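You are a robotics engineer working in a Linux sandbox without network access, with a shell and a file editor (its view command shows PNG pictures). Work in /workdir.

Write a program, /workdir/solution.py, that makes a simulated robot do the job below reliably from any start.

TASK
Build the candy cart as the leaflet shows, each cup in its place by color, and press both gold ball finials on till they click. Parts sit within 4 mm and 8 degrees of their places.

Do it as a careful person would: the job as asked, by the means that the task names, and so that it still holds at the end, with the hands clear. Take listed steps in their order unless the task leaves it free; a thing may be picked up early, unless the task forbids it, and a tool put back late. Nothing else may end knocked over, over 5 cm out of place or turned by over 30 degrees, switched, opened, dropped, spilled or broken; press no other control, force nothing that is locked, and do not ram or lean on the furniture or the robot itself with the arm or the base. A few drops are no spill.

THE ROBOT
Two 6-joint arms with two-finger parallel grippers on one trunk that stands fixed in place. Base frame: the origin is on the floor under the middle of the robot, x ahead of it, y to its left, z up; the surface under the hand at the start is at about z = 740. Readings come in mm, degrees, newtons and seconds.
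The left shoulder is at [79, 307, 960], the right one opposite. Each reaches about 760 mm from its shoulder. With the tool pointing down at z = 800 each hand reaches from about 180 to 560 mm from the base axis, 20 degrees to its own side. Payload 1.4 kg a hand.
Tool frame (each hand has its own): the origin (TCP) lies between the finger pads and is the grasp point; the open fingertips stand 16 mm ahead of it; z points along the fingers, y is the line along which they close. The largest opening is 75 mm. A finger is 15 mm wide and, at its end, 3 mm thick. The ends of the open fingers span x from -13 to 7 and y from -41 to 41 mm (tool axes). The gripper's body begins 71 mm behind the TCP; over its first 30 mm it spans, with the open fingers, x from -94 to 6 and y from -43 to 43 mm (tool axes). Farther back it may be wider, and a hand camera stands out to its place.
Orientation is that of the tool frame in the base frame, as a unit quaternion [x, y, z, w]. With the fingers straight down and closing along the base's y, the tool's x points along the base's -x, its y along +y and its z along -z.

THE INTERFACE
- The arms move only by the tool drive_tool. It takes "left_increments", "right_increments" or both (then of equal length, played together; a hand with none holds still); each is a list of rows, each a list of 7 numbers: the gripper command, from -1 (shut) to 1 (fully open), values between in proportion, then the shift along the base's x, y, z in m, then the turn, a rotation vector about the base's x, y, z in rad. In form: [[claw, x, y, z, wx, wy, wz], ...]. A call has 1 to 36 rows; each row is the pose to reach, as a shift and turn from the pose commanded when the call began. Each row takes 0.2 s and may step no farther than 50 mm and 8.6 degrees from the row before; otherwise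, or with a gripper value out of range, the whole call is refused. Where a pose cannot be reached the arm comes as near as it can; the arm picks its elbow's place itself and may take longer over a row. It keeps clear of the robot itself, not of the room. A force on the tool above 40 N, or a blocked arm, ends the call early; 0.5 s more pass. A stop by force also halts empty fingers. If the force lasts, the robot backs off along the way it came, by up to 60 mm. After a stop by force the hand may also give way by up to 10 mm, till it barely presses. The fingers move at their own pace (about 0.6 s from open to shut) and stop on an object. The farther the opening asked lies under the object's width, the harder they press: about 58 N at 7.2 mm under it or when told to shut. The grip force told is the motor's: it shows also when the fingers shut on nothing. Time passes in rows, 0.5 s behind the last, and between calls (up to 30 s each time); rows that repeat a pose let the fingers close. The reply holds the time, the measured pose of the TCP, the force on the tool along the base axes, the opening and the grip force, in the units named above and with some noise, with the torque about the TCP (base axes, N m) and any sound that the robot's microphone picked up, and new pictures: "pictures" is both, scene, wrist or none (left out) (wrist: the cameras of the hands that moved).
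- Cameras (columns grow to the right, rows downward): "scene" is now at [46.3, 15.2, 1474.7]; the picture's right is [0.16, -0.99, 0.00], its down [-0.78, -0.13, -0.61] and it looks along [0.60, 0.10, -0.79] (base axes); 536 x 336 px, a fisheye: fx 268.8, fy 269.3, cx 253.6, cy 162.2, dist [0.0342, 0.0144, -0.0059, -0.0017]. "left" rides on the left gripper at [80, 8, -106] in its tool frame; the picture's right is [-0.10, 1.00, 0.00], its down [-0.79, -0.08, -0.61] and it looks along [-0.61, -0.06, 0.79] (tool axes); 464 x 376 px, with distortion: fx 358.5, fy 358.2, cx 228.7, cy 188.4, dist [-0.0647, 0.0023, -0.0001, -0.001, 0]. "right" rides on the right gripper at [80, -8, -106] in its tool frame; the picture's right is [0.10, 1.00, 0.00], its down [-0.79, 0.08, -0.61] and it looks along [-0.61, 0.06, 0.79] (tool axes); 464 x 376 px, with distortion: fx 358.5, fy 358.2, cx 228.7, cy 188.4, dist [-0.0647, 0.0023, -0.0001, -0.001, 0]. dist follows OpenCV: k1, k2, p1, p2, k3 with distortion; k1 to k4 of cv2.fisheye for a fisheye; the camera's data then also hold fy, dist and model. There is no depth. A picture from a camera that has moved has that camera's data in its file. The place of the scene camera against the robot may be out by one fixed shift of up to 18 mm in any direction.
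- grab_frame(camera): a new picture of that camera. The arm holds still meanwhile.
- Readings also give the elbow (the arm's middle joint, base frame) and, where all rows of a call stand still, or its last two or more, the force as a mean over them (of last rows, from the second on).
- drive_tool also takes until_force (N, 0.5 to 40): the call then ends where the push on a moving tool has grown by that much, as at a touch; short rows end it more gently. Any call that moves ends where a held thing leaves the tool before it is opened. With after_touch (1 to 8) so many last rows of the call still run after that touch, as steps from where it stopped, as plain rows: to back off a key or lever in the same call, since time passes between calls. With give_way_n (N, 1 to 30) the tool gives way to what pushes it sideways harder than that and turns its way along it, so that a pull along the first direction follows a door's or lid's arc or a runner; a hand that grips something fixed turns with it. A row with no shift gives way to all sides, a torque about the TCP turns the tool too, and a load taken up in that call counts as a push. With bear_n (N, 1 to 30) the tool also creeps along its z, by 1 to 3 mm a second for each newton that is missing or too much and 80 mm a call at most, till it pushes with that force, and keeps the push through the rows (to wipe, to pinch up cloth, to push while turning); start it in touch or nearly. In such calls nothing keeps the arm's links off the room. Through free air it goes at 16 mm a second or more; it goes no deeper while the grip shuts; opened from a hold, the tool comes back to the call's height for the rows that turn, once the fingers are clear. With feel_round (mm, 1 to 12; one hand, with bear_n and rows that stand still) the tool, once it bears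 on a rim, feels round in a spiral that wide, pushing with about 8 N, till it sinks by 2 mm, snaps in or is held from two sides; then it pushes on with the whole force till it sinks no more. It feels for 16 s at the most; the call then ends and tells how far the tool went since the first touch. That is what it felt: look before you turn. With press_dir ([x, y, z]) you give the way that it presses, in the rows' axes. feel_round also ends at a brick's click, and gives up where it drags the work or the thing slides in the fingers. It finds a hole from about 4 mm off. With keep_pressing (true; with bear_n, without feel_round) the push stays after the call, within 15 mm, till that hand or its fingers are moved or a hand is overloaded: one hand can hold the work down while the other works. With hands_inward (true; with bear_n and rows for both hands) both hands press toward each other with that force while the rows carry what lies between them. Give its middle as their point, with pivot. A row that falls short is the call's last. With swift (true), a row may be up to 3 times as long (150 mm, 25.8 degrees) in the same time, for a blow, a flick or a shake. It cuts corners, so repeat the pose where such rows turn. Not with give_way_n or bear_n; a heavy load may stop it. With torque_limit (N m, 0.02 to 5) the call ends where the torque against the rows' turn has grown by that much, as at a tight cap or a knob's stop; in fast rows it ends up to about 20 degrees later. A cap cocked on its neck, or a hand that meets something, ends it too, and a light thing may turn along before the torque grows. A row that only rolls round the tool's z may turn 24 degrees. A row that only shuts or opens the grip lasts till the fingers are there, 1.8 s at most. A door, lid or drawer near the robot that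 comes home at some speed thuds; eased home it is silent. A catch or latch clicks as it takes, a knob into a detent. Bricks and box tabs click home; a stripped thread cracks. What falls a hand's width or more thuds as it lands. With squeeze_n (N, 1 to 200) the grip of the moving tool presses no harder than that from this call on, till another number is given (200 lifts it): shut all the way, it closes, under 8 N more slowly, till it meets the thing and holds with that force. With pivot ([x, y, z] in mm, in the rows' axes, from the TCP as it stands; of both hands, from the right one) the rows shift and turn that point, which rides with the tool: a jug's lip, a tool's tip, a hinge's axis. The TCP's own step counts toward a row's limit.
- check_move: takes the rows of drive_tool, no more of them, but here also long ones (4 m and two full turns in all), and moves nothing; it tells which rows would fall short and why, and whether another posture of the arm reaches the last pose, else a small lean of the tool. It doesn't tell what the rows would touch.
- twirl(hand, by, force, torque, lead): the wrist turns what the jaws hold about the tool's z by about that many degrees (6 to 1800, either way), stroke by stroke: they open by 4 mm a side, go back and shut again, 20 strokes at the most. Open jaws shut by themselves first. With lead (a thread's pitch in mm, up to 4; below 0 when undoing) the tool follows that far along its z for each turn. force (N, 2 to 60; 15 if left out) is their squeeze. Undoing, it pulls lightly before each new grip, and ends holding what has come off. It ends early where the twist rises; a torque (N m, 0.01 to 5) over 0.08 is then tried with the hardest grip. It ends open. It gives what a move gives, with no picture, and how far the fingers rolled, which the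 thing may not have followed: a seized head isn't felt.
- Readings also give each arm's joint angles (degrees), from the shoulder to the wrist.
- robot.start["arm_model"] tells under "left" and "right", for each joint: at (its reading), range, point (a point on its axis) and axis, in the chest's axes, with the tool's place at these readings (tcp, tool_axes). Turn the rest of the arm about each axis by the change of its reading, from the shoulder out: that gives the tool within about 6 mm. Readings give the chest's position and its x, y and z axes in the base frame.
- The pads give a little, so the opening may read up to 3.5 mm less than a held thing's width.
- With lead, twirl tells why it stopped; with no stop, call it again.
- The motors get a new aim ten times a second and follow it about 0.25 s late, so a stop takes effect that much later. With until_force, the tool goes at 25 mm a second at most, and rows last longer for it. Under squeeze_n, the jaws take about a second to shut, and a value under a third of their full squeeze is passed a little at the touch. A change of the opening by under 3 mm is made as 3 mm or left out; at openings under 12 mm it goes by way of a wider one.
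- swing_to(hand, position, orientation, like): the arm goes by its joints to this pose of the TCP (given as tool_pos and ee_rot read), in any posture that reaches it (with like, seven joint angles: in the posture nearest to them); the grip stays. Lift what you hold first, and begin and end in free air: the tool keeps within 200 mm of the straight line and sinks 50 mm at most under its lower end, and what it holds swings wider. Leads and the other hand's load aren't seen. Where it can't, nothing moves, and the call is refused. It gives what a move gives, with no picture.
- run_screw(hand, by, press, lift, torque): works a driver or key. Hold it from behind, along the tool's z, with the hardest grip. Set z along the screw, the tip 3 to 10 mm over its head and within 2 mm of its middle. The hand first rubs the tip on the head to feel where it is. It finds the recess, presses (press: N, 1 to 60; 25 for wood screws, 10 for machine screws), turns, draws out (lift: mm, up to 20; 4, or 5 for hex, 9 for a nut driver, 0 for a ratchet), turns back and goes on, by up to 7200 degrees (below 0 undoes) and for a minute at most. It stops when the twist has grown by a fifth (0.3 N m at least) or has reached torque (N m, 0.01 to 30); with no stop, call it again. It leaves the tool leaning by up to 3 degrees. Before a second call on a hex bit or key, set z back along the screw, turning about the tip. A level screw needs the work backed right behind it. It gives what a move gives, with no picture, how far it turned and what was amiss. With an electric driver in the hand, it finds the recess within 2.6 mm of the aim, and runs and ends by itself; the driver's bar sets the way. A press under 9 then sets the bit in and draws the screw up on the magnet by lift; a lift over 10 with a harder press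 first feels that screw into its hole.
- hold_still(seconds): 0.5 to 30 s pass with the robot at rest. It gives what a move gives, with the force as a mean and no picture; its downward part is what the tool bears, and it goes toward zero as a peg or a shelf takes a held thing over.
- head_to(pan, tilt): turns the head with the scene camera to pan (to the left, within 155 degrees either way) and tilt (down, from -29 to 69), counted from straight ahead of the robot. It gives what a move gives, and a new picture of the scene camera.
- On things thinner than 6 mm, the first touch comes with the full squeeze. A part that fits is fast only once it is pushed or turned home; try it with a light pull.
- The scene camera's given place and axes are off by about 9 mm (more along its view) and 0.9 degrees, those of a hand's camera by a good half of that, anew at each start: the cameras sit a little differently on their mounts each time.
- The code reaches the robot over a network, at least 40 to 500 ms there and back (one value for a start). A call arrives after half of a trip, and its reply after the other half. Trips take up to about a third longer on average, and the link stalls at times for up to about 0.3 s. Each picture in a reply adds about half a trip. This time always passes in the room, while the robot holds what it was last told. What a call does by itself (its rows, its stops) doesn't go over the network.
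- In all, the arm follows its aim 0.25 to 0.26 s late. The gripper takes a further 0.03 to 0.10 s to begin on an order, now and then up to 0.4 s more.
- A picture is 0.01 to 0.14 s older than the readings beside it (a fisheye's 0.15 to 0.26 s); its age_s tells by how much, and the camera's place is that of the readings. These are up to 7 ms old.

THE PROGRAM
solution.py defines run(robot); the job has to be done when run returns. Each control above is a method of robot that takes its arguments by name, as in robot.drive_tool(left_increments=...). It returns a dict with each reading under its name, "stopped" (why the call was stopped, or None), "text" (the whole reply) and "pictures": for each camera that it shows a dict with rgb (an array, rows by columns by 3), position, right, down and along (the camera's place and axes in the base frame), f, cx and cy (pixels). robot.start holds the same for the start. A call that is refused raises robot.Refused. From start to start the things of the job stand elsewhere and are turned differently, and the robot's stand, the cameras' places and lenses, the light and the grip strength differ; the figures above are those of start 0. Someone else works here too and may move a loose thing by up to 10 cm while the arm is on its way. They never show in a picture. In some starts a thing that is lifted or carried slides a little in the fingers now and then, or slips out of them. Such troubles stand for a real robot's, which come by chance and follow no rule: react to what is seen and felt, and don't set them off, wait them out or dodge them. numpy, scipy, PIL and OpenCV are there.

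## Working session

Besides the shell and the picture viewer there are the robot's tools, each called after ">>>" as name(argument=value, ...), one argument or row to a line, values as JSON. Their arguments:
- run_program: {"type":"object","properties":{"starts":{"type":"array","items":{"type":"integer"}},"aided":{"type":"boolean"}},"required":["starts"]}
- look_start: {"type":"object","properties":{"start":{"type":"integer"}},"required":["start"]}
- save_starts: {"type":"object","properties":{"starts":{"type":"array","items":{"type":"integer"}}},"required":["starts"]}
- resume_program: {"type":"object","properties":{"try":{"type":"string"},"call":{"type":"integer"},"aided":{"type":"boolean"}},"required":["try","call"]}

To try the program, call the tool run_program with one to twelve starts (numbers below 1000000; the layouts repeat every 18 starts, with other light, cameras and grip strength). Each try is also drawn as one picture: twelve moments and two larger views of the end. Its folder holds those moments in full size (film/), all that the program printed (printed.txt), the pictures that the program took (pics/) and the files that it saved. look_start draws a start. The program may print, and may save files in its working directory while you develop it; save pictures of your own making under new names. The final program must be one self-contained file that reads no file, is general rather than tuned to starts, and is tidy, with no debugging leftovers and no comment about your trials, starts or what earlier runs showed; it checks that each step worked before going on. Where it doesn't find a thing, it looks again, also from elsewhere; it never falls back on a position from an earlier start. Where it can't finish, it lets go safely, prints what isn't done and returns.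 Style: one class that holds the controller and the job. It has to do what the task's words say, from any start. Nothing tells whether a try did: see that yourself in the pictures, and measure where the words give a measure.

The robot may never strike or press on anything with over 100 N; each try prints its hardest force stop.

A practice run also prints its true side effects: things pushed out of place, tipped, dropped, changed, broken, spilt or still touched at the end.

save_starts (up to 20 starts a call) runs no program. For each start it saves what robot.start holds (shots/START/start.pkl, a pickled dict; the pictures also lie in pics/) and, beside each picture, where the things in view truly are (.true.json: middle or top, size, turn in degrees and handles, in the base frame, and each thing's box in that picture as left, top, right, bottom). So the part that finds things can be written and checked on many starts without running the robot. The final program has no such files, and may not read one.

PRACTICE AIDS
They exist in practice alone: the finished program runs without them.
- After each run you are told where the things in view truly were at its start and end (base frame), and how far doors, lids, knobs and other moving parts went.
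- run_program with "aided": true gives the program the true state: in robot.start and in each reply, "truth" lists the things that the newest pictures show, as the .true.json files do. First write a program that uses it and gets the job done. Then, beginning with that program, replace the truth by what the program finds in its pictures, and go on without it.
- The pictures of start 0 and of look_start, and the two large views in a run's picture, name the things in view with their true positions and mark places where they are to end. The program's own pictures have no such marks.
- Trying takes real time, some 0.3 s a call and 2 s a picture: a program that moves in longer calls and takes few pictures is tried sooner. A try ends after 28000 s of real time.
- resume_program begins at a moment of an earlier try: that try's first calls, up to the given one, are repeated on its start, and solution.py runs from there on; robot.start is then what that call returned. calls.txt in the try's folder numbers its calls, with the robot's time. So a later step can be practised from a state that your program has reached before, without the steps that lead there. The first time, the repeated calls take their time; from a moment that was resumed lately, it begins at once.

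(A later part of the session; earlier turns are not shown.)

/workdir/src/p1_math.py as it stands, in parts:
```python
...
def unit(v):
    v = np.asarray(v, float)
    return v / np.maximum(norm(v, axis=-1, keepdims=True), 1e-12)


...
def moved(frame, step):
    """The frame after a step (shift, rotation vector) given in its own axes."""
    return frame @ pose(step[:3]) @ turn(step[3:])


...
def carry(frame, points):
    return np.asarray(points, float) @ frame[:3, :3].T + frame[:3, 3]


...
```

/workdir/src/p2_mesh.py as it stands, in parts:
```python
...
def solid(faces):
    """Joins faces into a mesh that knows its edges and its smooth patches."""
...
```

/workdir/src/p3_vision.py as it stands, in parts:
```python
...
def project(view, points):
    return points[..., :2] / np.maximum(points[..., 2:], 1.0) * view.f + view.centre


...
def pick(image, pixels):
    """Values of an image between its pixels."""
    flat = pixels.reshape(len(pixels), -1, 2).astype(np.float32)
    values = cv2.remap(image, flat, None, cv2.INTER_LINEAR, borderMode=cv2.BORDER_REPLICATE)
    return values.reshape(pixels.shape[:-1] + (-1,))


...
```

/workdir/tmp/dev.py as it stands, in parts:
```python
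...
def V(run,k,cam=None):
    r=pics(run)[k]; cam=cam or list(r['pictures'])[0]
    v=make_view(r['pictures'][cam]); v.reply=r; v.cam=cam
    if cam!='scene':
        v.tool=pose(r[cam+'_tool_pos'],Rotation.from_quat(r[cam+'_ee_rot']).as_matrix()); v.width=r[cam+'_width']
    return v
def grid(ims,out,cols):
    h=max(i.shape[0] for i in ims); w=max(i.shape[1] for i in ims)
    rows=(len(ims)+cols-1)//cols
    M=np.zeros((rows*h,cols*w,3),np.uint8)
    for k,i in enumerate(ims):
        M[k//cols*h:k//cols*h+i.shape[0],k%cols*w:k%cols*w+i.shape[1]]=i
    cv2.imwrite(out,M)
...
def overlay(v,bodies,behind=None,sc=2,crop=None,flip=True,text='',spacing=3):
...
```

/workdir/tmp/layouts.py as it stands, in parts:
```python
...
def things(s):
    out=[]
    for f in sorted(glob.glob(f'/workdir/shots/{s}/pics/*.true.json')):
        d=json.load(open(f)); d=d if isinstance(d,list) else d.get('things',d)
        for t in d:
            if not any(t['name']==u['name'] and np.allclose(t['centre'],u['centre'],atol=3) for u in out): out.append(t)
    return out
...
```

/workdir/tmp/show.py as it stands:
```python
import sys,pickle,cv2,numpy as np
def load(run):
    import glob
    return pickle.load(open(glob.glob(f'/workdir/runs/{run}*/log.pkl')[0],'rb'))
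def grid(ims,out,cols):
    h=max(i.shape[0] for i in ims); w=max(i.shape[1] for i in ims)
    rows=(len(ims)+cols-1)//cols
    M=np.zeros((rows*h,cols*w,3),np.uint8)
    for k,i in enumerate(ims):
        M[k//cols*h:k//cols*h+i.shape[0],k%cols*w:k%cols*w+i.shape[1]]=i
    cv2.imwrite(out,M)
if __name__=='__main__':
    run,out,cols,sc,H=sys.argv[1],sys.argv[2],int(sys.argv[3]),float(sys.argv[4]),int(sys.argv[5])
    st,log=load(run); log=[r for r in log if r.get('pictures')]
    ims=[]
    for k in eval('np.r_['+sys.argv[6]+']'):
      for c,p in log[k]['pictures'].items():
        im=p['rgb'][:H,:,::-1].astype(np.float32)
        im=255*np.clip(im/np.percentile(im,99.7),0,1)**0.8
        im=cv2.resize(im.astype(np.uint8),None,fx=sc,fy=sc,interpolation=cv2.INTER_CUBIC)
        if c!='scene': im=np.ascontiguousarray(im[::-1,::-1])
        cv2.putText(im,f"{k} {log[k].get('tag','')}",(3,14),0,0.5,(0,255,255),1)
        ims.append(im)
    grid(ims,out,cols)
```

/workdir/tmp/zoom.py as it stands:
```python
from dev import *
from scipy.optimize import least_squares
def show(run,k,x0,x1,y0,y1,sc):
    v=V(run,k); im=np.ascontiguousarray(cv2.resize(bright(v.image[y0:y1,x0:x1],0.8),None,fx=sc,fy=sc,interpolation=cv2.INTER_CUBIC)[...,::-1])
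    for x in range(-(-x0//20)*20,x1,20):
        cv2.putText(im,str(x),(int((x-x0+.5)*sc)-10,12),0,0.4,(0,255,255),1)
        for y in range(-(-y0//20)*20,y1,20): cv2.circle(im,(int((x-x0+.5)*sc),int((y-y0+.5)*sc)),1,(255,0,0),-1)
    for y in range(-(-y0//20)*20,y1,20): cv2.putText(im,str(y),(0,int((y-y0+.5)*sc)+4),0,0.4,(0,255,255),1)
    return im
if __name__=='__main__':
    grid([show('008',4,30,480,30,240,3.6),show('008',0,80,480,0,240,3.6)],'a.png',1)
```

View /workdir/tmp/a.png

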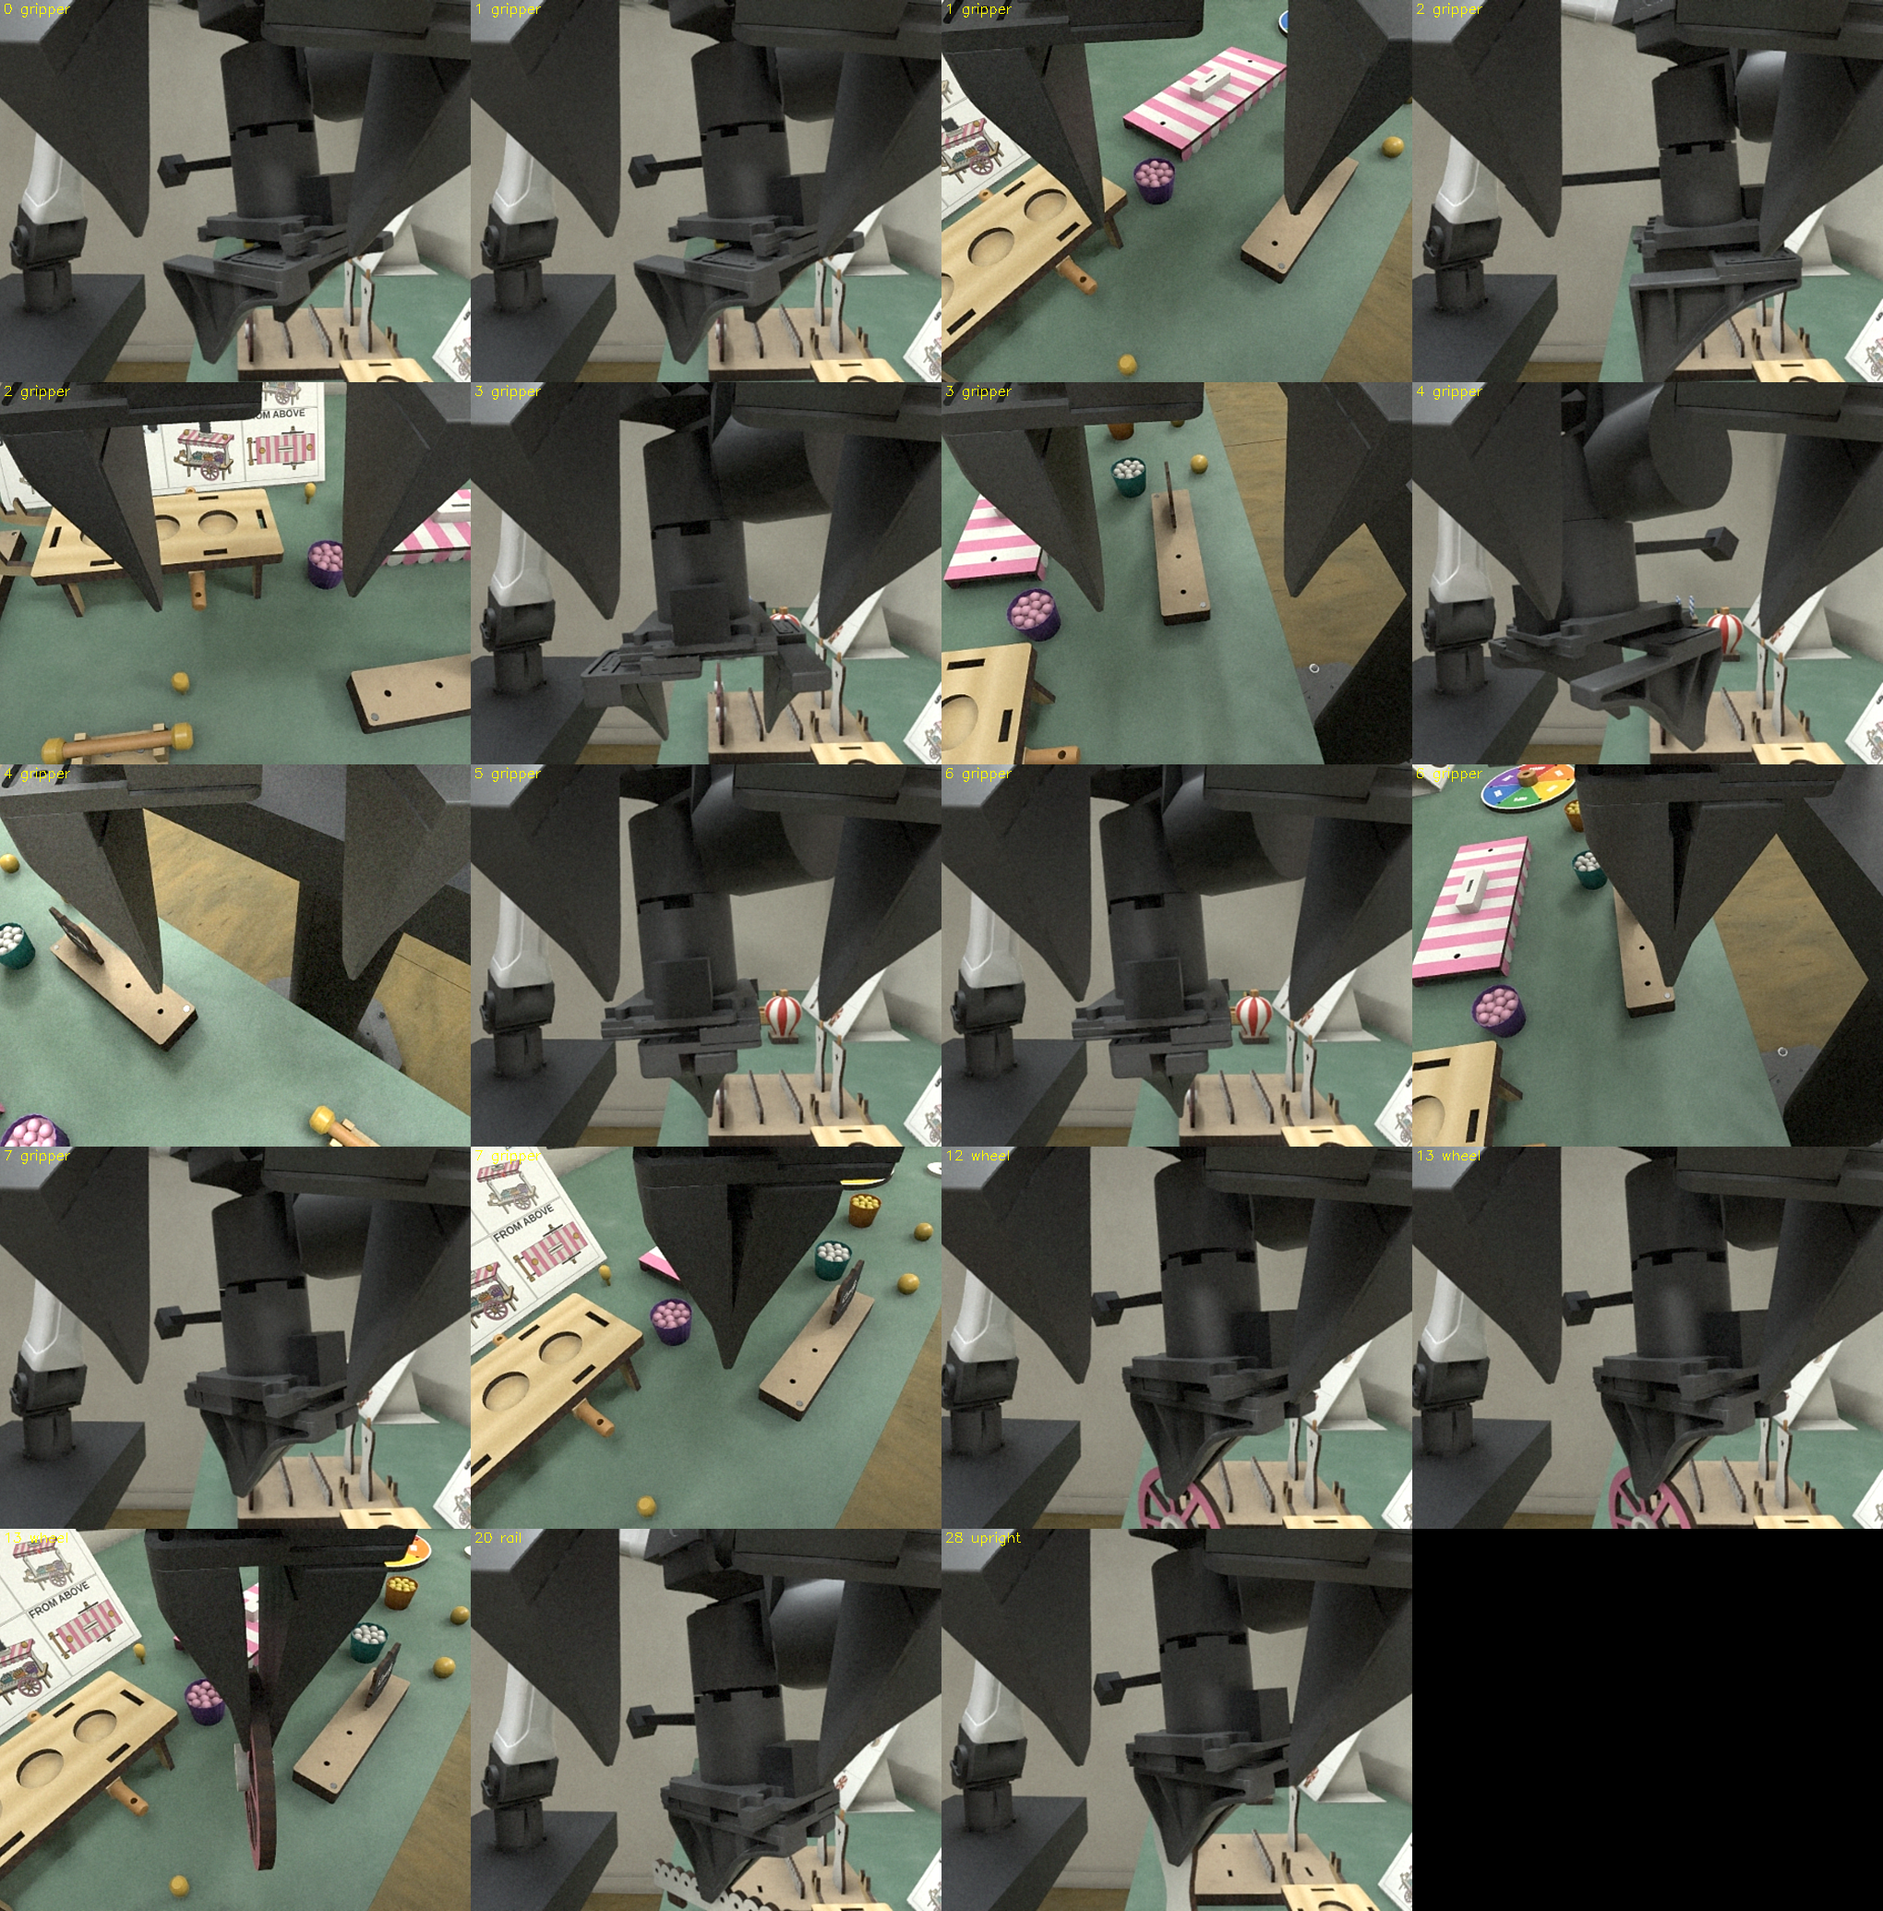

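```bash
cd /workdir/tmp && cat > m_finger.py <<'E'
from dev import *
DARK=(45,45,47)
def loft(sections,colour):
    faces=[([sections[0][::-1]],colour),([sections[-1]],colour)]
    for a,b in zip(sections,sections[1:]):
        for k in range(len(a)):
            faces+=[([np.array([a[k-1],a[k],b[k]])],colour),([np.array([a[k-1],b[k],b[k-1]])],colour)]
    return faces
PF={}
for i,(z,xb,xf,yi,yo,xo) in enumerate([(-58,-66,6,3,32,6),(-48,-58,6,3,31,6),(-25,-40,6,1.5,19,6),(0,-20,6,0.3,7.5,6),(11,-12,5,0,3.5,5),(16,-8,1,0,1.5,1)]):
    PF.update({f'z{i}':z,f'xb{i}':xb,f'xf{i}':xf,f'yi{i}':yi,f'yo{i}':yo,f'xo{i}':xo})
def finger(P,s,w):
    S=[np.array([[P[f'xb{i}'],P[f'yi{i}'],P[f'z{i}']],[P[f'xf{i}'],P[f'yi{i}'],P[f'z{i}']],[P[f'xo{i}'],P[f'yo{i}'],P[f'z{i}']],[P[f'xb{i}'],P[f'yo{i}']*.8+P[f'yi{i}']*.2,P[f'z{i}']]])+[0,w/2,0] for i in range(6)]
    return loft([(x*[1,s,1])[::s] for x in S],DARK)
def hand(P,w): return solid(finger(P,1,w+0.05)+finger(P,-1,w+0.05))
if __name__=='__main__':
    ims=[]
    for k in (0,3,6,7,10,13):
        v=V('013',k); T=inv(v.frame)@v.tool; print(v.width)
        ims.append(overlay(v,[(hand(PF,v.width),T)],sc=1.4)[:380])
    grid(ims,'a.png',3)
E
python3 m_finger.py
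```

```text
74.9
30.0
0.0
74.9
30.0
0.0
```

View /workdir/tmp/a.png

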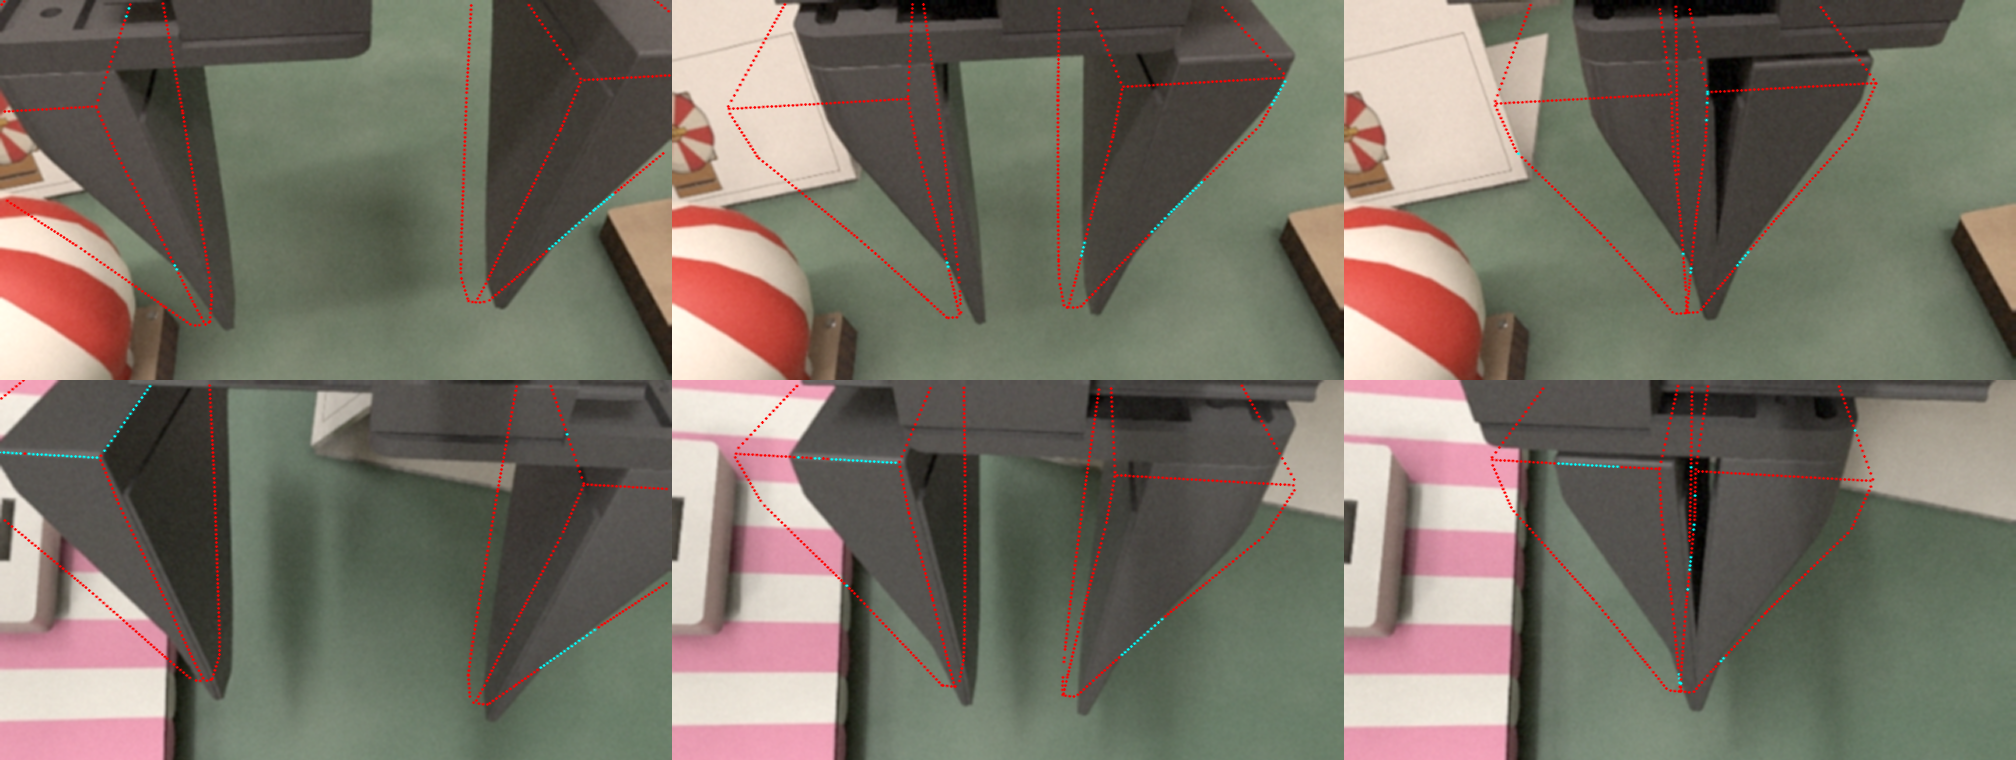

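```bash
cd /workdir/tmp && cat > m_finger2.py <<'E'
from m_finger import *
from scipy.optimize import least_squares
K=np.array([1,1,1,57.3,57.3,57.3])
def silhouette(v):
    g=cv2.GaussianBlur(v.image,(0,0),0.6); lum=g.mean(2); sat=g.max(2)-g.min(2)
    m=((lum<np.percentile(lum[-20:],60)*1.45)&(sat<0.13*lum+2)).astype(np.uint8); m[-40:]=1; m[:130]=0
    m=cv2.morphologyEx(m,cv2.MORPH_OPEN,np.ones((3,3))); n,l=cv2.connectedComponents(m); m=(l==l[-1,200]).astype(np.uint8)
    m=cv2.morphologyEx(m,cv2.MORPH_CLOSE,np.ones((3,3)))
    c=max(cv2.findContours(m,cv2.RETR_EXTERNAL,cv2.CHAIN_APPROX_NONE)[0],key=len)[:,0].astype(float)
    t=np.roll(c,-3,0)-np.roll(c,3,0); n=unit(t[:,::-1]*[1,-1]); ok=(c[:,1]<320)&(c[:,0]>15)&(c[:,0]<460); c=c[ok][::2]; n=n[ok][::2]
    o=np.arange(-4,4.01,0.25); px=c[:,None]+o[:,None]*n[:,None]
    s=norm(pick(v.slopes[0],px)*n[:,0,None,None]+pick(v.slopes[1],px)*n[:,1,None,None],axis=2); k=s.argmax(1)
    return (c+o[k][:,None]*n)[s.max(1)>4]
def sections(P,s,w):
    return [np.array([[P[f'xb{i}'],P[f'yi{i}'],P[f'z{i}']],[P[f'xf{i}'],P[f'yi{i}'],P[f'z{i}']],[P[f'xf{i}'],P[f'yo{i}'],P[f'z{i}']],[P[f'xb{i}'],P[f'yo{i}']*.6+P[f'yi{i}']*.4,P[f'z{i}']]])*[1,s,1]+[0,s*w/2,0] for i in range(6)]
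def sd(pts,P,v,T):
    best=np.full(len(pts),1e9)
    for s in (1,-1):
        S=[project(v,carry(T,x)) for x in sections(P,s,v.width)]
        for a,b in zip(S,S[1:]):
            Q=np.vstack([a,b]); H=Q[cv2.convexHull(Q.astype(np.float32),returnPoints=False)[:,0]]
            n=unit((np.roll(H,-1,0)-H)[:,::-1]*[1,-1]); best=np.minimum(best,((pts[:,None]-H)*n).sum(2).max(1))
    return best
if __name__=='__main__':
    Vs=[V('013',k) for k in range(14)]; S=[silhouette(v) for v in Vs]
    P0={}
    for i,(z,xb,xf,yi,yo) in enumerate([(-60,-66,6,3,25),(-48,-58,6,3,24),(-25,-40,6,1.5,15),(-2,-20,6,0.3,6),(12,-10,5,0,2.5),(16,-6,1,0,1.2)]):
        P0.update({f'z{i}':z,f'xb{i}':xb,f'xf{i}':xf,f'yi{i}':yi,f'yo{i}':yo})
    keys=list(P0); sig=np.array([{'z':1.5,'xb':3,'xf':1.5,'yi':1,'yo':3}[k[:-1]] for k in keys])
    cam0=np.array([[4.5,-1.2,-2.3,.05,.6,-.4],[2.2,1.6,-1.9,-.08,.75,.45]]); C0={h:inv(Vs[k].tool)@Vs[k].frame for h,k in (('left',0),('right',7))}
    def un(x): return dict(zip(keys,x[:30])),{h:inv(moved(C0[h],x[30+6*i:36+6*i]/K)) for i,h in enumerate(C0)}
    x0=np.r_[list(P0.values()),cam0.ravel()]; pr=np.r_[sig,np.tile([1,1,1,.2,.3,.3],2)]
    def res(x,sc):
        P,T=un(x); r=np.concatenate([sd(s,P,v,T[v.cam]) for v,s in zip(Vs,S)])
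        return np.r_[np.sign(r)*sc*np.sqrt(np.log1p((r/sc)**2))/1.5,(x-x0)/pr]
    x=x0
    for sc in (8,2,0.7): x=least_squares(res,x,args=(sc,),x_scale=pr,max_nfev=15).x
    P,T=un(x); print(x[:30].reshape(6,5)); print(x[30:].reshape(2,6)); r=np.concatenate([sd(s,P,v,T[v.cam]) for v,s in zip(Vs,S)]); print(np.median(abs(r)))
    pickle.dump((P,T),open('P_finger.pkl','wb')); ims=[]
    for k in (0,3,6,7,10,13):
        v=Vs[k]; m=solid(sum([loft([a[::s] for a in sections(P,s,v.width+.05)],DARK) for s in (1,-1)],[]))
        ims.append(overlay(v,[(m,T[v.cam])],sc=1.4)[:380])
    grid(ims,'a.png',3)
E
time python3 m_finger2.py
```

```text
Traceback (most recent call last):
  File "/workdir/tmp/m_finger2.py", line 25, in <module>
    Vs=[V('013',k) for k in range(14)]; S=[silhouette(v) for v in Vs]
                                           ~~~~~~~~~~^^^
  File "/workdir/tmp/m_finger2.py", line 12, in silhouette
    s=norm(pick(v.slopes[0],px)*n[:,0,None,None]+pick(v.slopes[1],px)*n[:,1,None,None],axis=2); k=s.argmax(1)
           ~~~~^^^^^^^^^^^^^^^^
  File "/workdir/src/p3_vision.py", line 39, in pick
    flat = pixels.reshape(len(pixels), -1, 2).astype(np.float32)
           ~~~~~~~~~~~~~~^^^^^^^^^^^^^^^^^^^^
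ValueError: cannot reshape array of size 0 into shape (0,newaxis,2)

real	0m0.585s
user	0m0.678s
sys	0m0.122s
```

View /workdir/tmp/a.png

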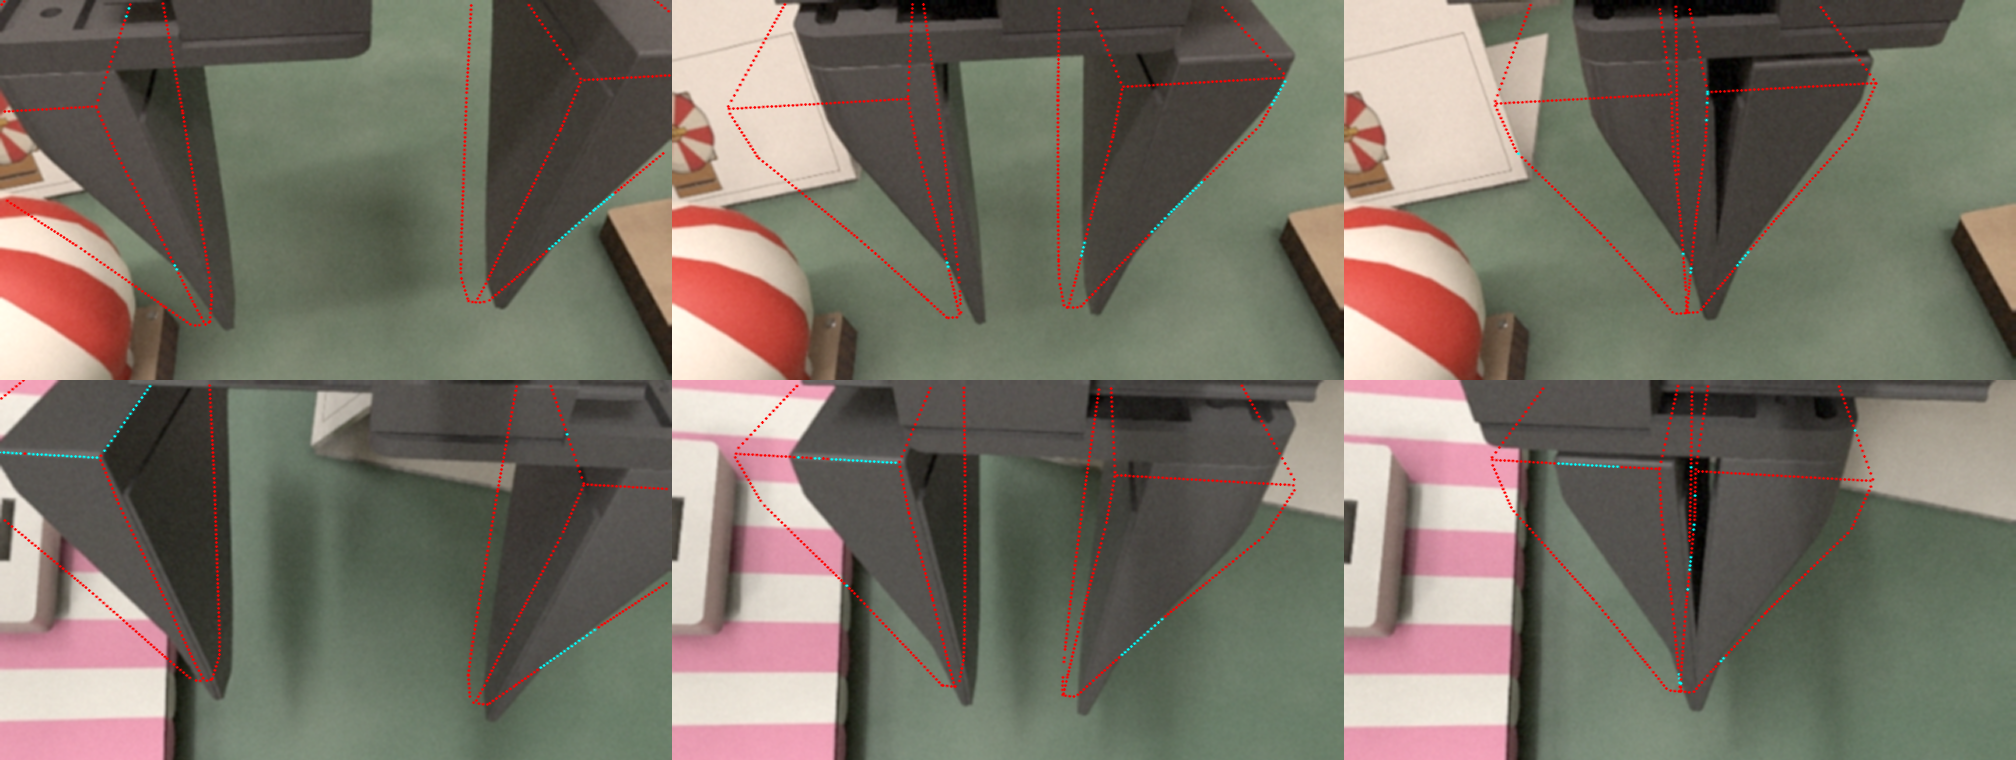

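```bash
cd /workdir/tmp && python3 - <<'E'
s=open('m_finger2.py').read()
s=s.replace("m=((lum<np.percentile(lum[-20:],60)*1.45)&(sat<0.13*lum+2)).astype(np.uint8)","gr=(g[...,1]-(g[...,0]+g[...,2])/2)/lum; m=((lum<np.percentile(lum[-30:-8,150:330],60)*1.4)&(gr<0.07)).astype(np.uint8)")
open('m_finger2.py','w').write(s)
E
time python3 m_finger2.py
```

```text
[[-60.08 -66.08   8.74   4.03  23.81]
 [-47.65 -58.88   5.84   3.01  22.52]
 [-21.65 -38.69   6.22   1.52  11.18]
 [ -8.12 -25.9    5.22   0.51   7.14]
 [ 14.    -7.12   6.26   0.07   2.78]
 [ 15.42  -4.8    1.51   0.17   1.2 ]]
[[ 5.47 -1.07 -1.7  -0.02  0.56 -0.25]
 [ 2.36  2.32 -1.24 -0.05  0.67  0.38]]
0.4880538562958563
real	0m19.956s
user	0m23.666s
sys	0m0.124s
```

View /workdir/tmp/a.png

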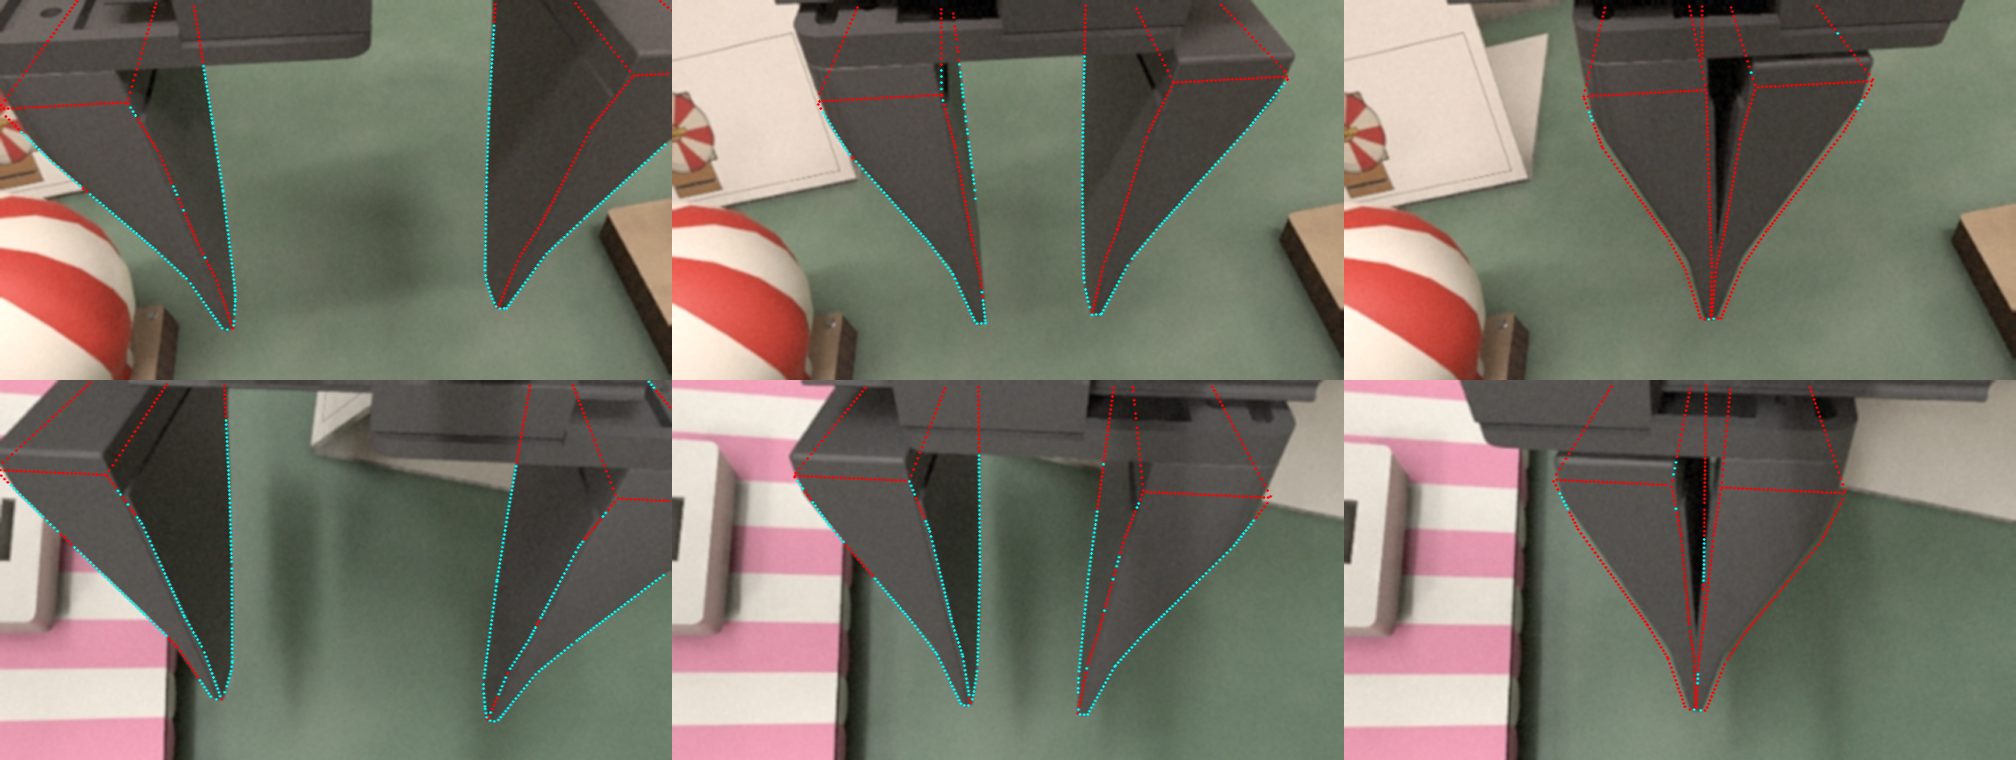

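```bash
cd /workdir/tmp && sed -i 's/for v,s in zip(Vs,S)\])/for v,s in zip(Vs,S) if v.width>2])/g' m_finger2.py && python3 m_finger2.py && python3 - <<'E'
from zoom import *
from layouts import things
print([(t['name'].split()[0][:6]+t['name'].split()[-1],t['centre'],t['yaw']) for t in things(4)])
def z(run,k,x0,x1,y0,y1,sc): return np.ascontiguousarray(show(run,k,x0,x1,y0,y1,sc))
grid([z('005',10,200,480,0,200,3.4),z('008',21,10,480,0,250,2.1),z('005',12,0,480,0,160,2.1),z('005',5,20,300,0,230,3.2)],'a.png',2)
E
python3 show.py 007 b.png 3 1.4 240 "4:9,11"
```

```text
[[-59.46 -66.1    8.2    4.01  24.42]
 [-47.61 -58.9    5.81   3.05  22.63]
 [-21.37 -38.21   6.17   1.49  11.27]
 [ -8.68 -26.32   5.21   0.57   7.36]
 [ 14.14  -6.8    6.3    0.07   2.82]
 [ 15.31  -5.12   1.32   0.16   1.2 ]]
[[ 5.58 -1.16 -1.87 -0.03  0.52 -0.26]
 [ 2.22  2.23 -1.44 -0.06  0.73  0.37]]
0.4052249183054387
[('plywoodeck', [500.0, 157.0, 784.0], -90.0), ('pinkwheel', [345.0, 457.0, 791.0], -90.0), ('goldpin', [598.0, -44.0, 754.0], 90.0), ('whiterail', [405.0, 405.0, 765.0], -90.0), ('whiteupright', [530.0, 450.0, 817.0], -90.0), ('pinkwheel', [345.0, 353.0, 791.0], -90.0), ('goldpin', [366.0, 125.0, 754.0], -94.0), ('whiterail', [465.0, 405.0, 765.0], -90.0), ('whiteupright', [530.0, 360.0, 817.0], -90.0), ('tealcup', [381.0, -216.0, 757.0], 129.0), ('orangecup', [394.0, -353.0, 757.0], -144.0), ('purplecup', [473.0, -27.0, 757.0], 33.0), ('stripecanopy', [525.0, -199.0, 759.0], -92.0), ('candychalkboard', [335.0, -137.0, 784.0], -90.0), ('carthandle', [325.0, 170.0, 761.0], 0.0), ('goldfinial', [292.0, -238.0, 751.0], -135.0)]
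```

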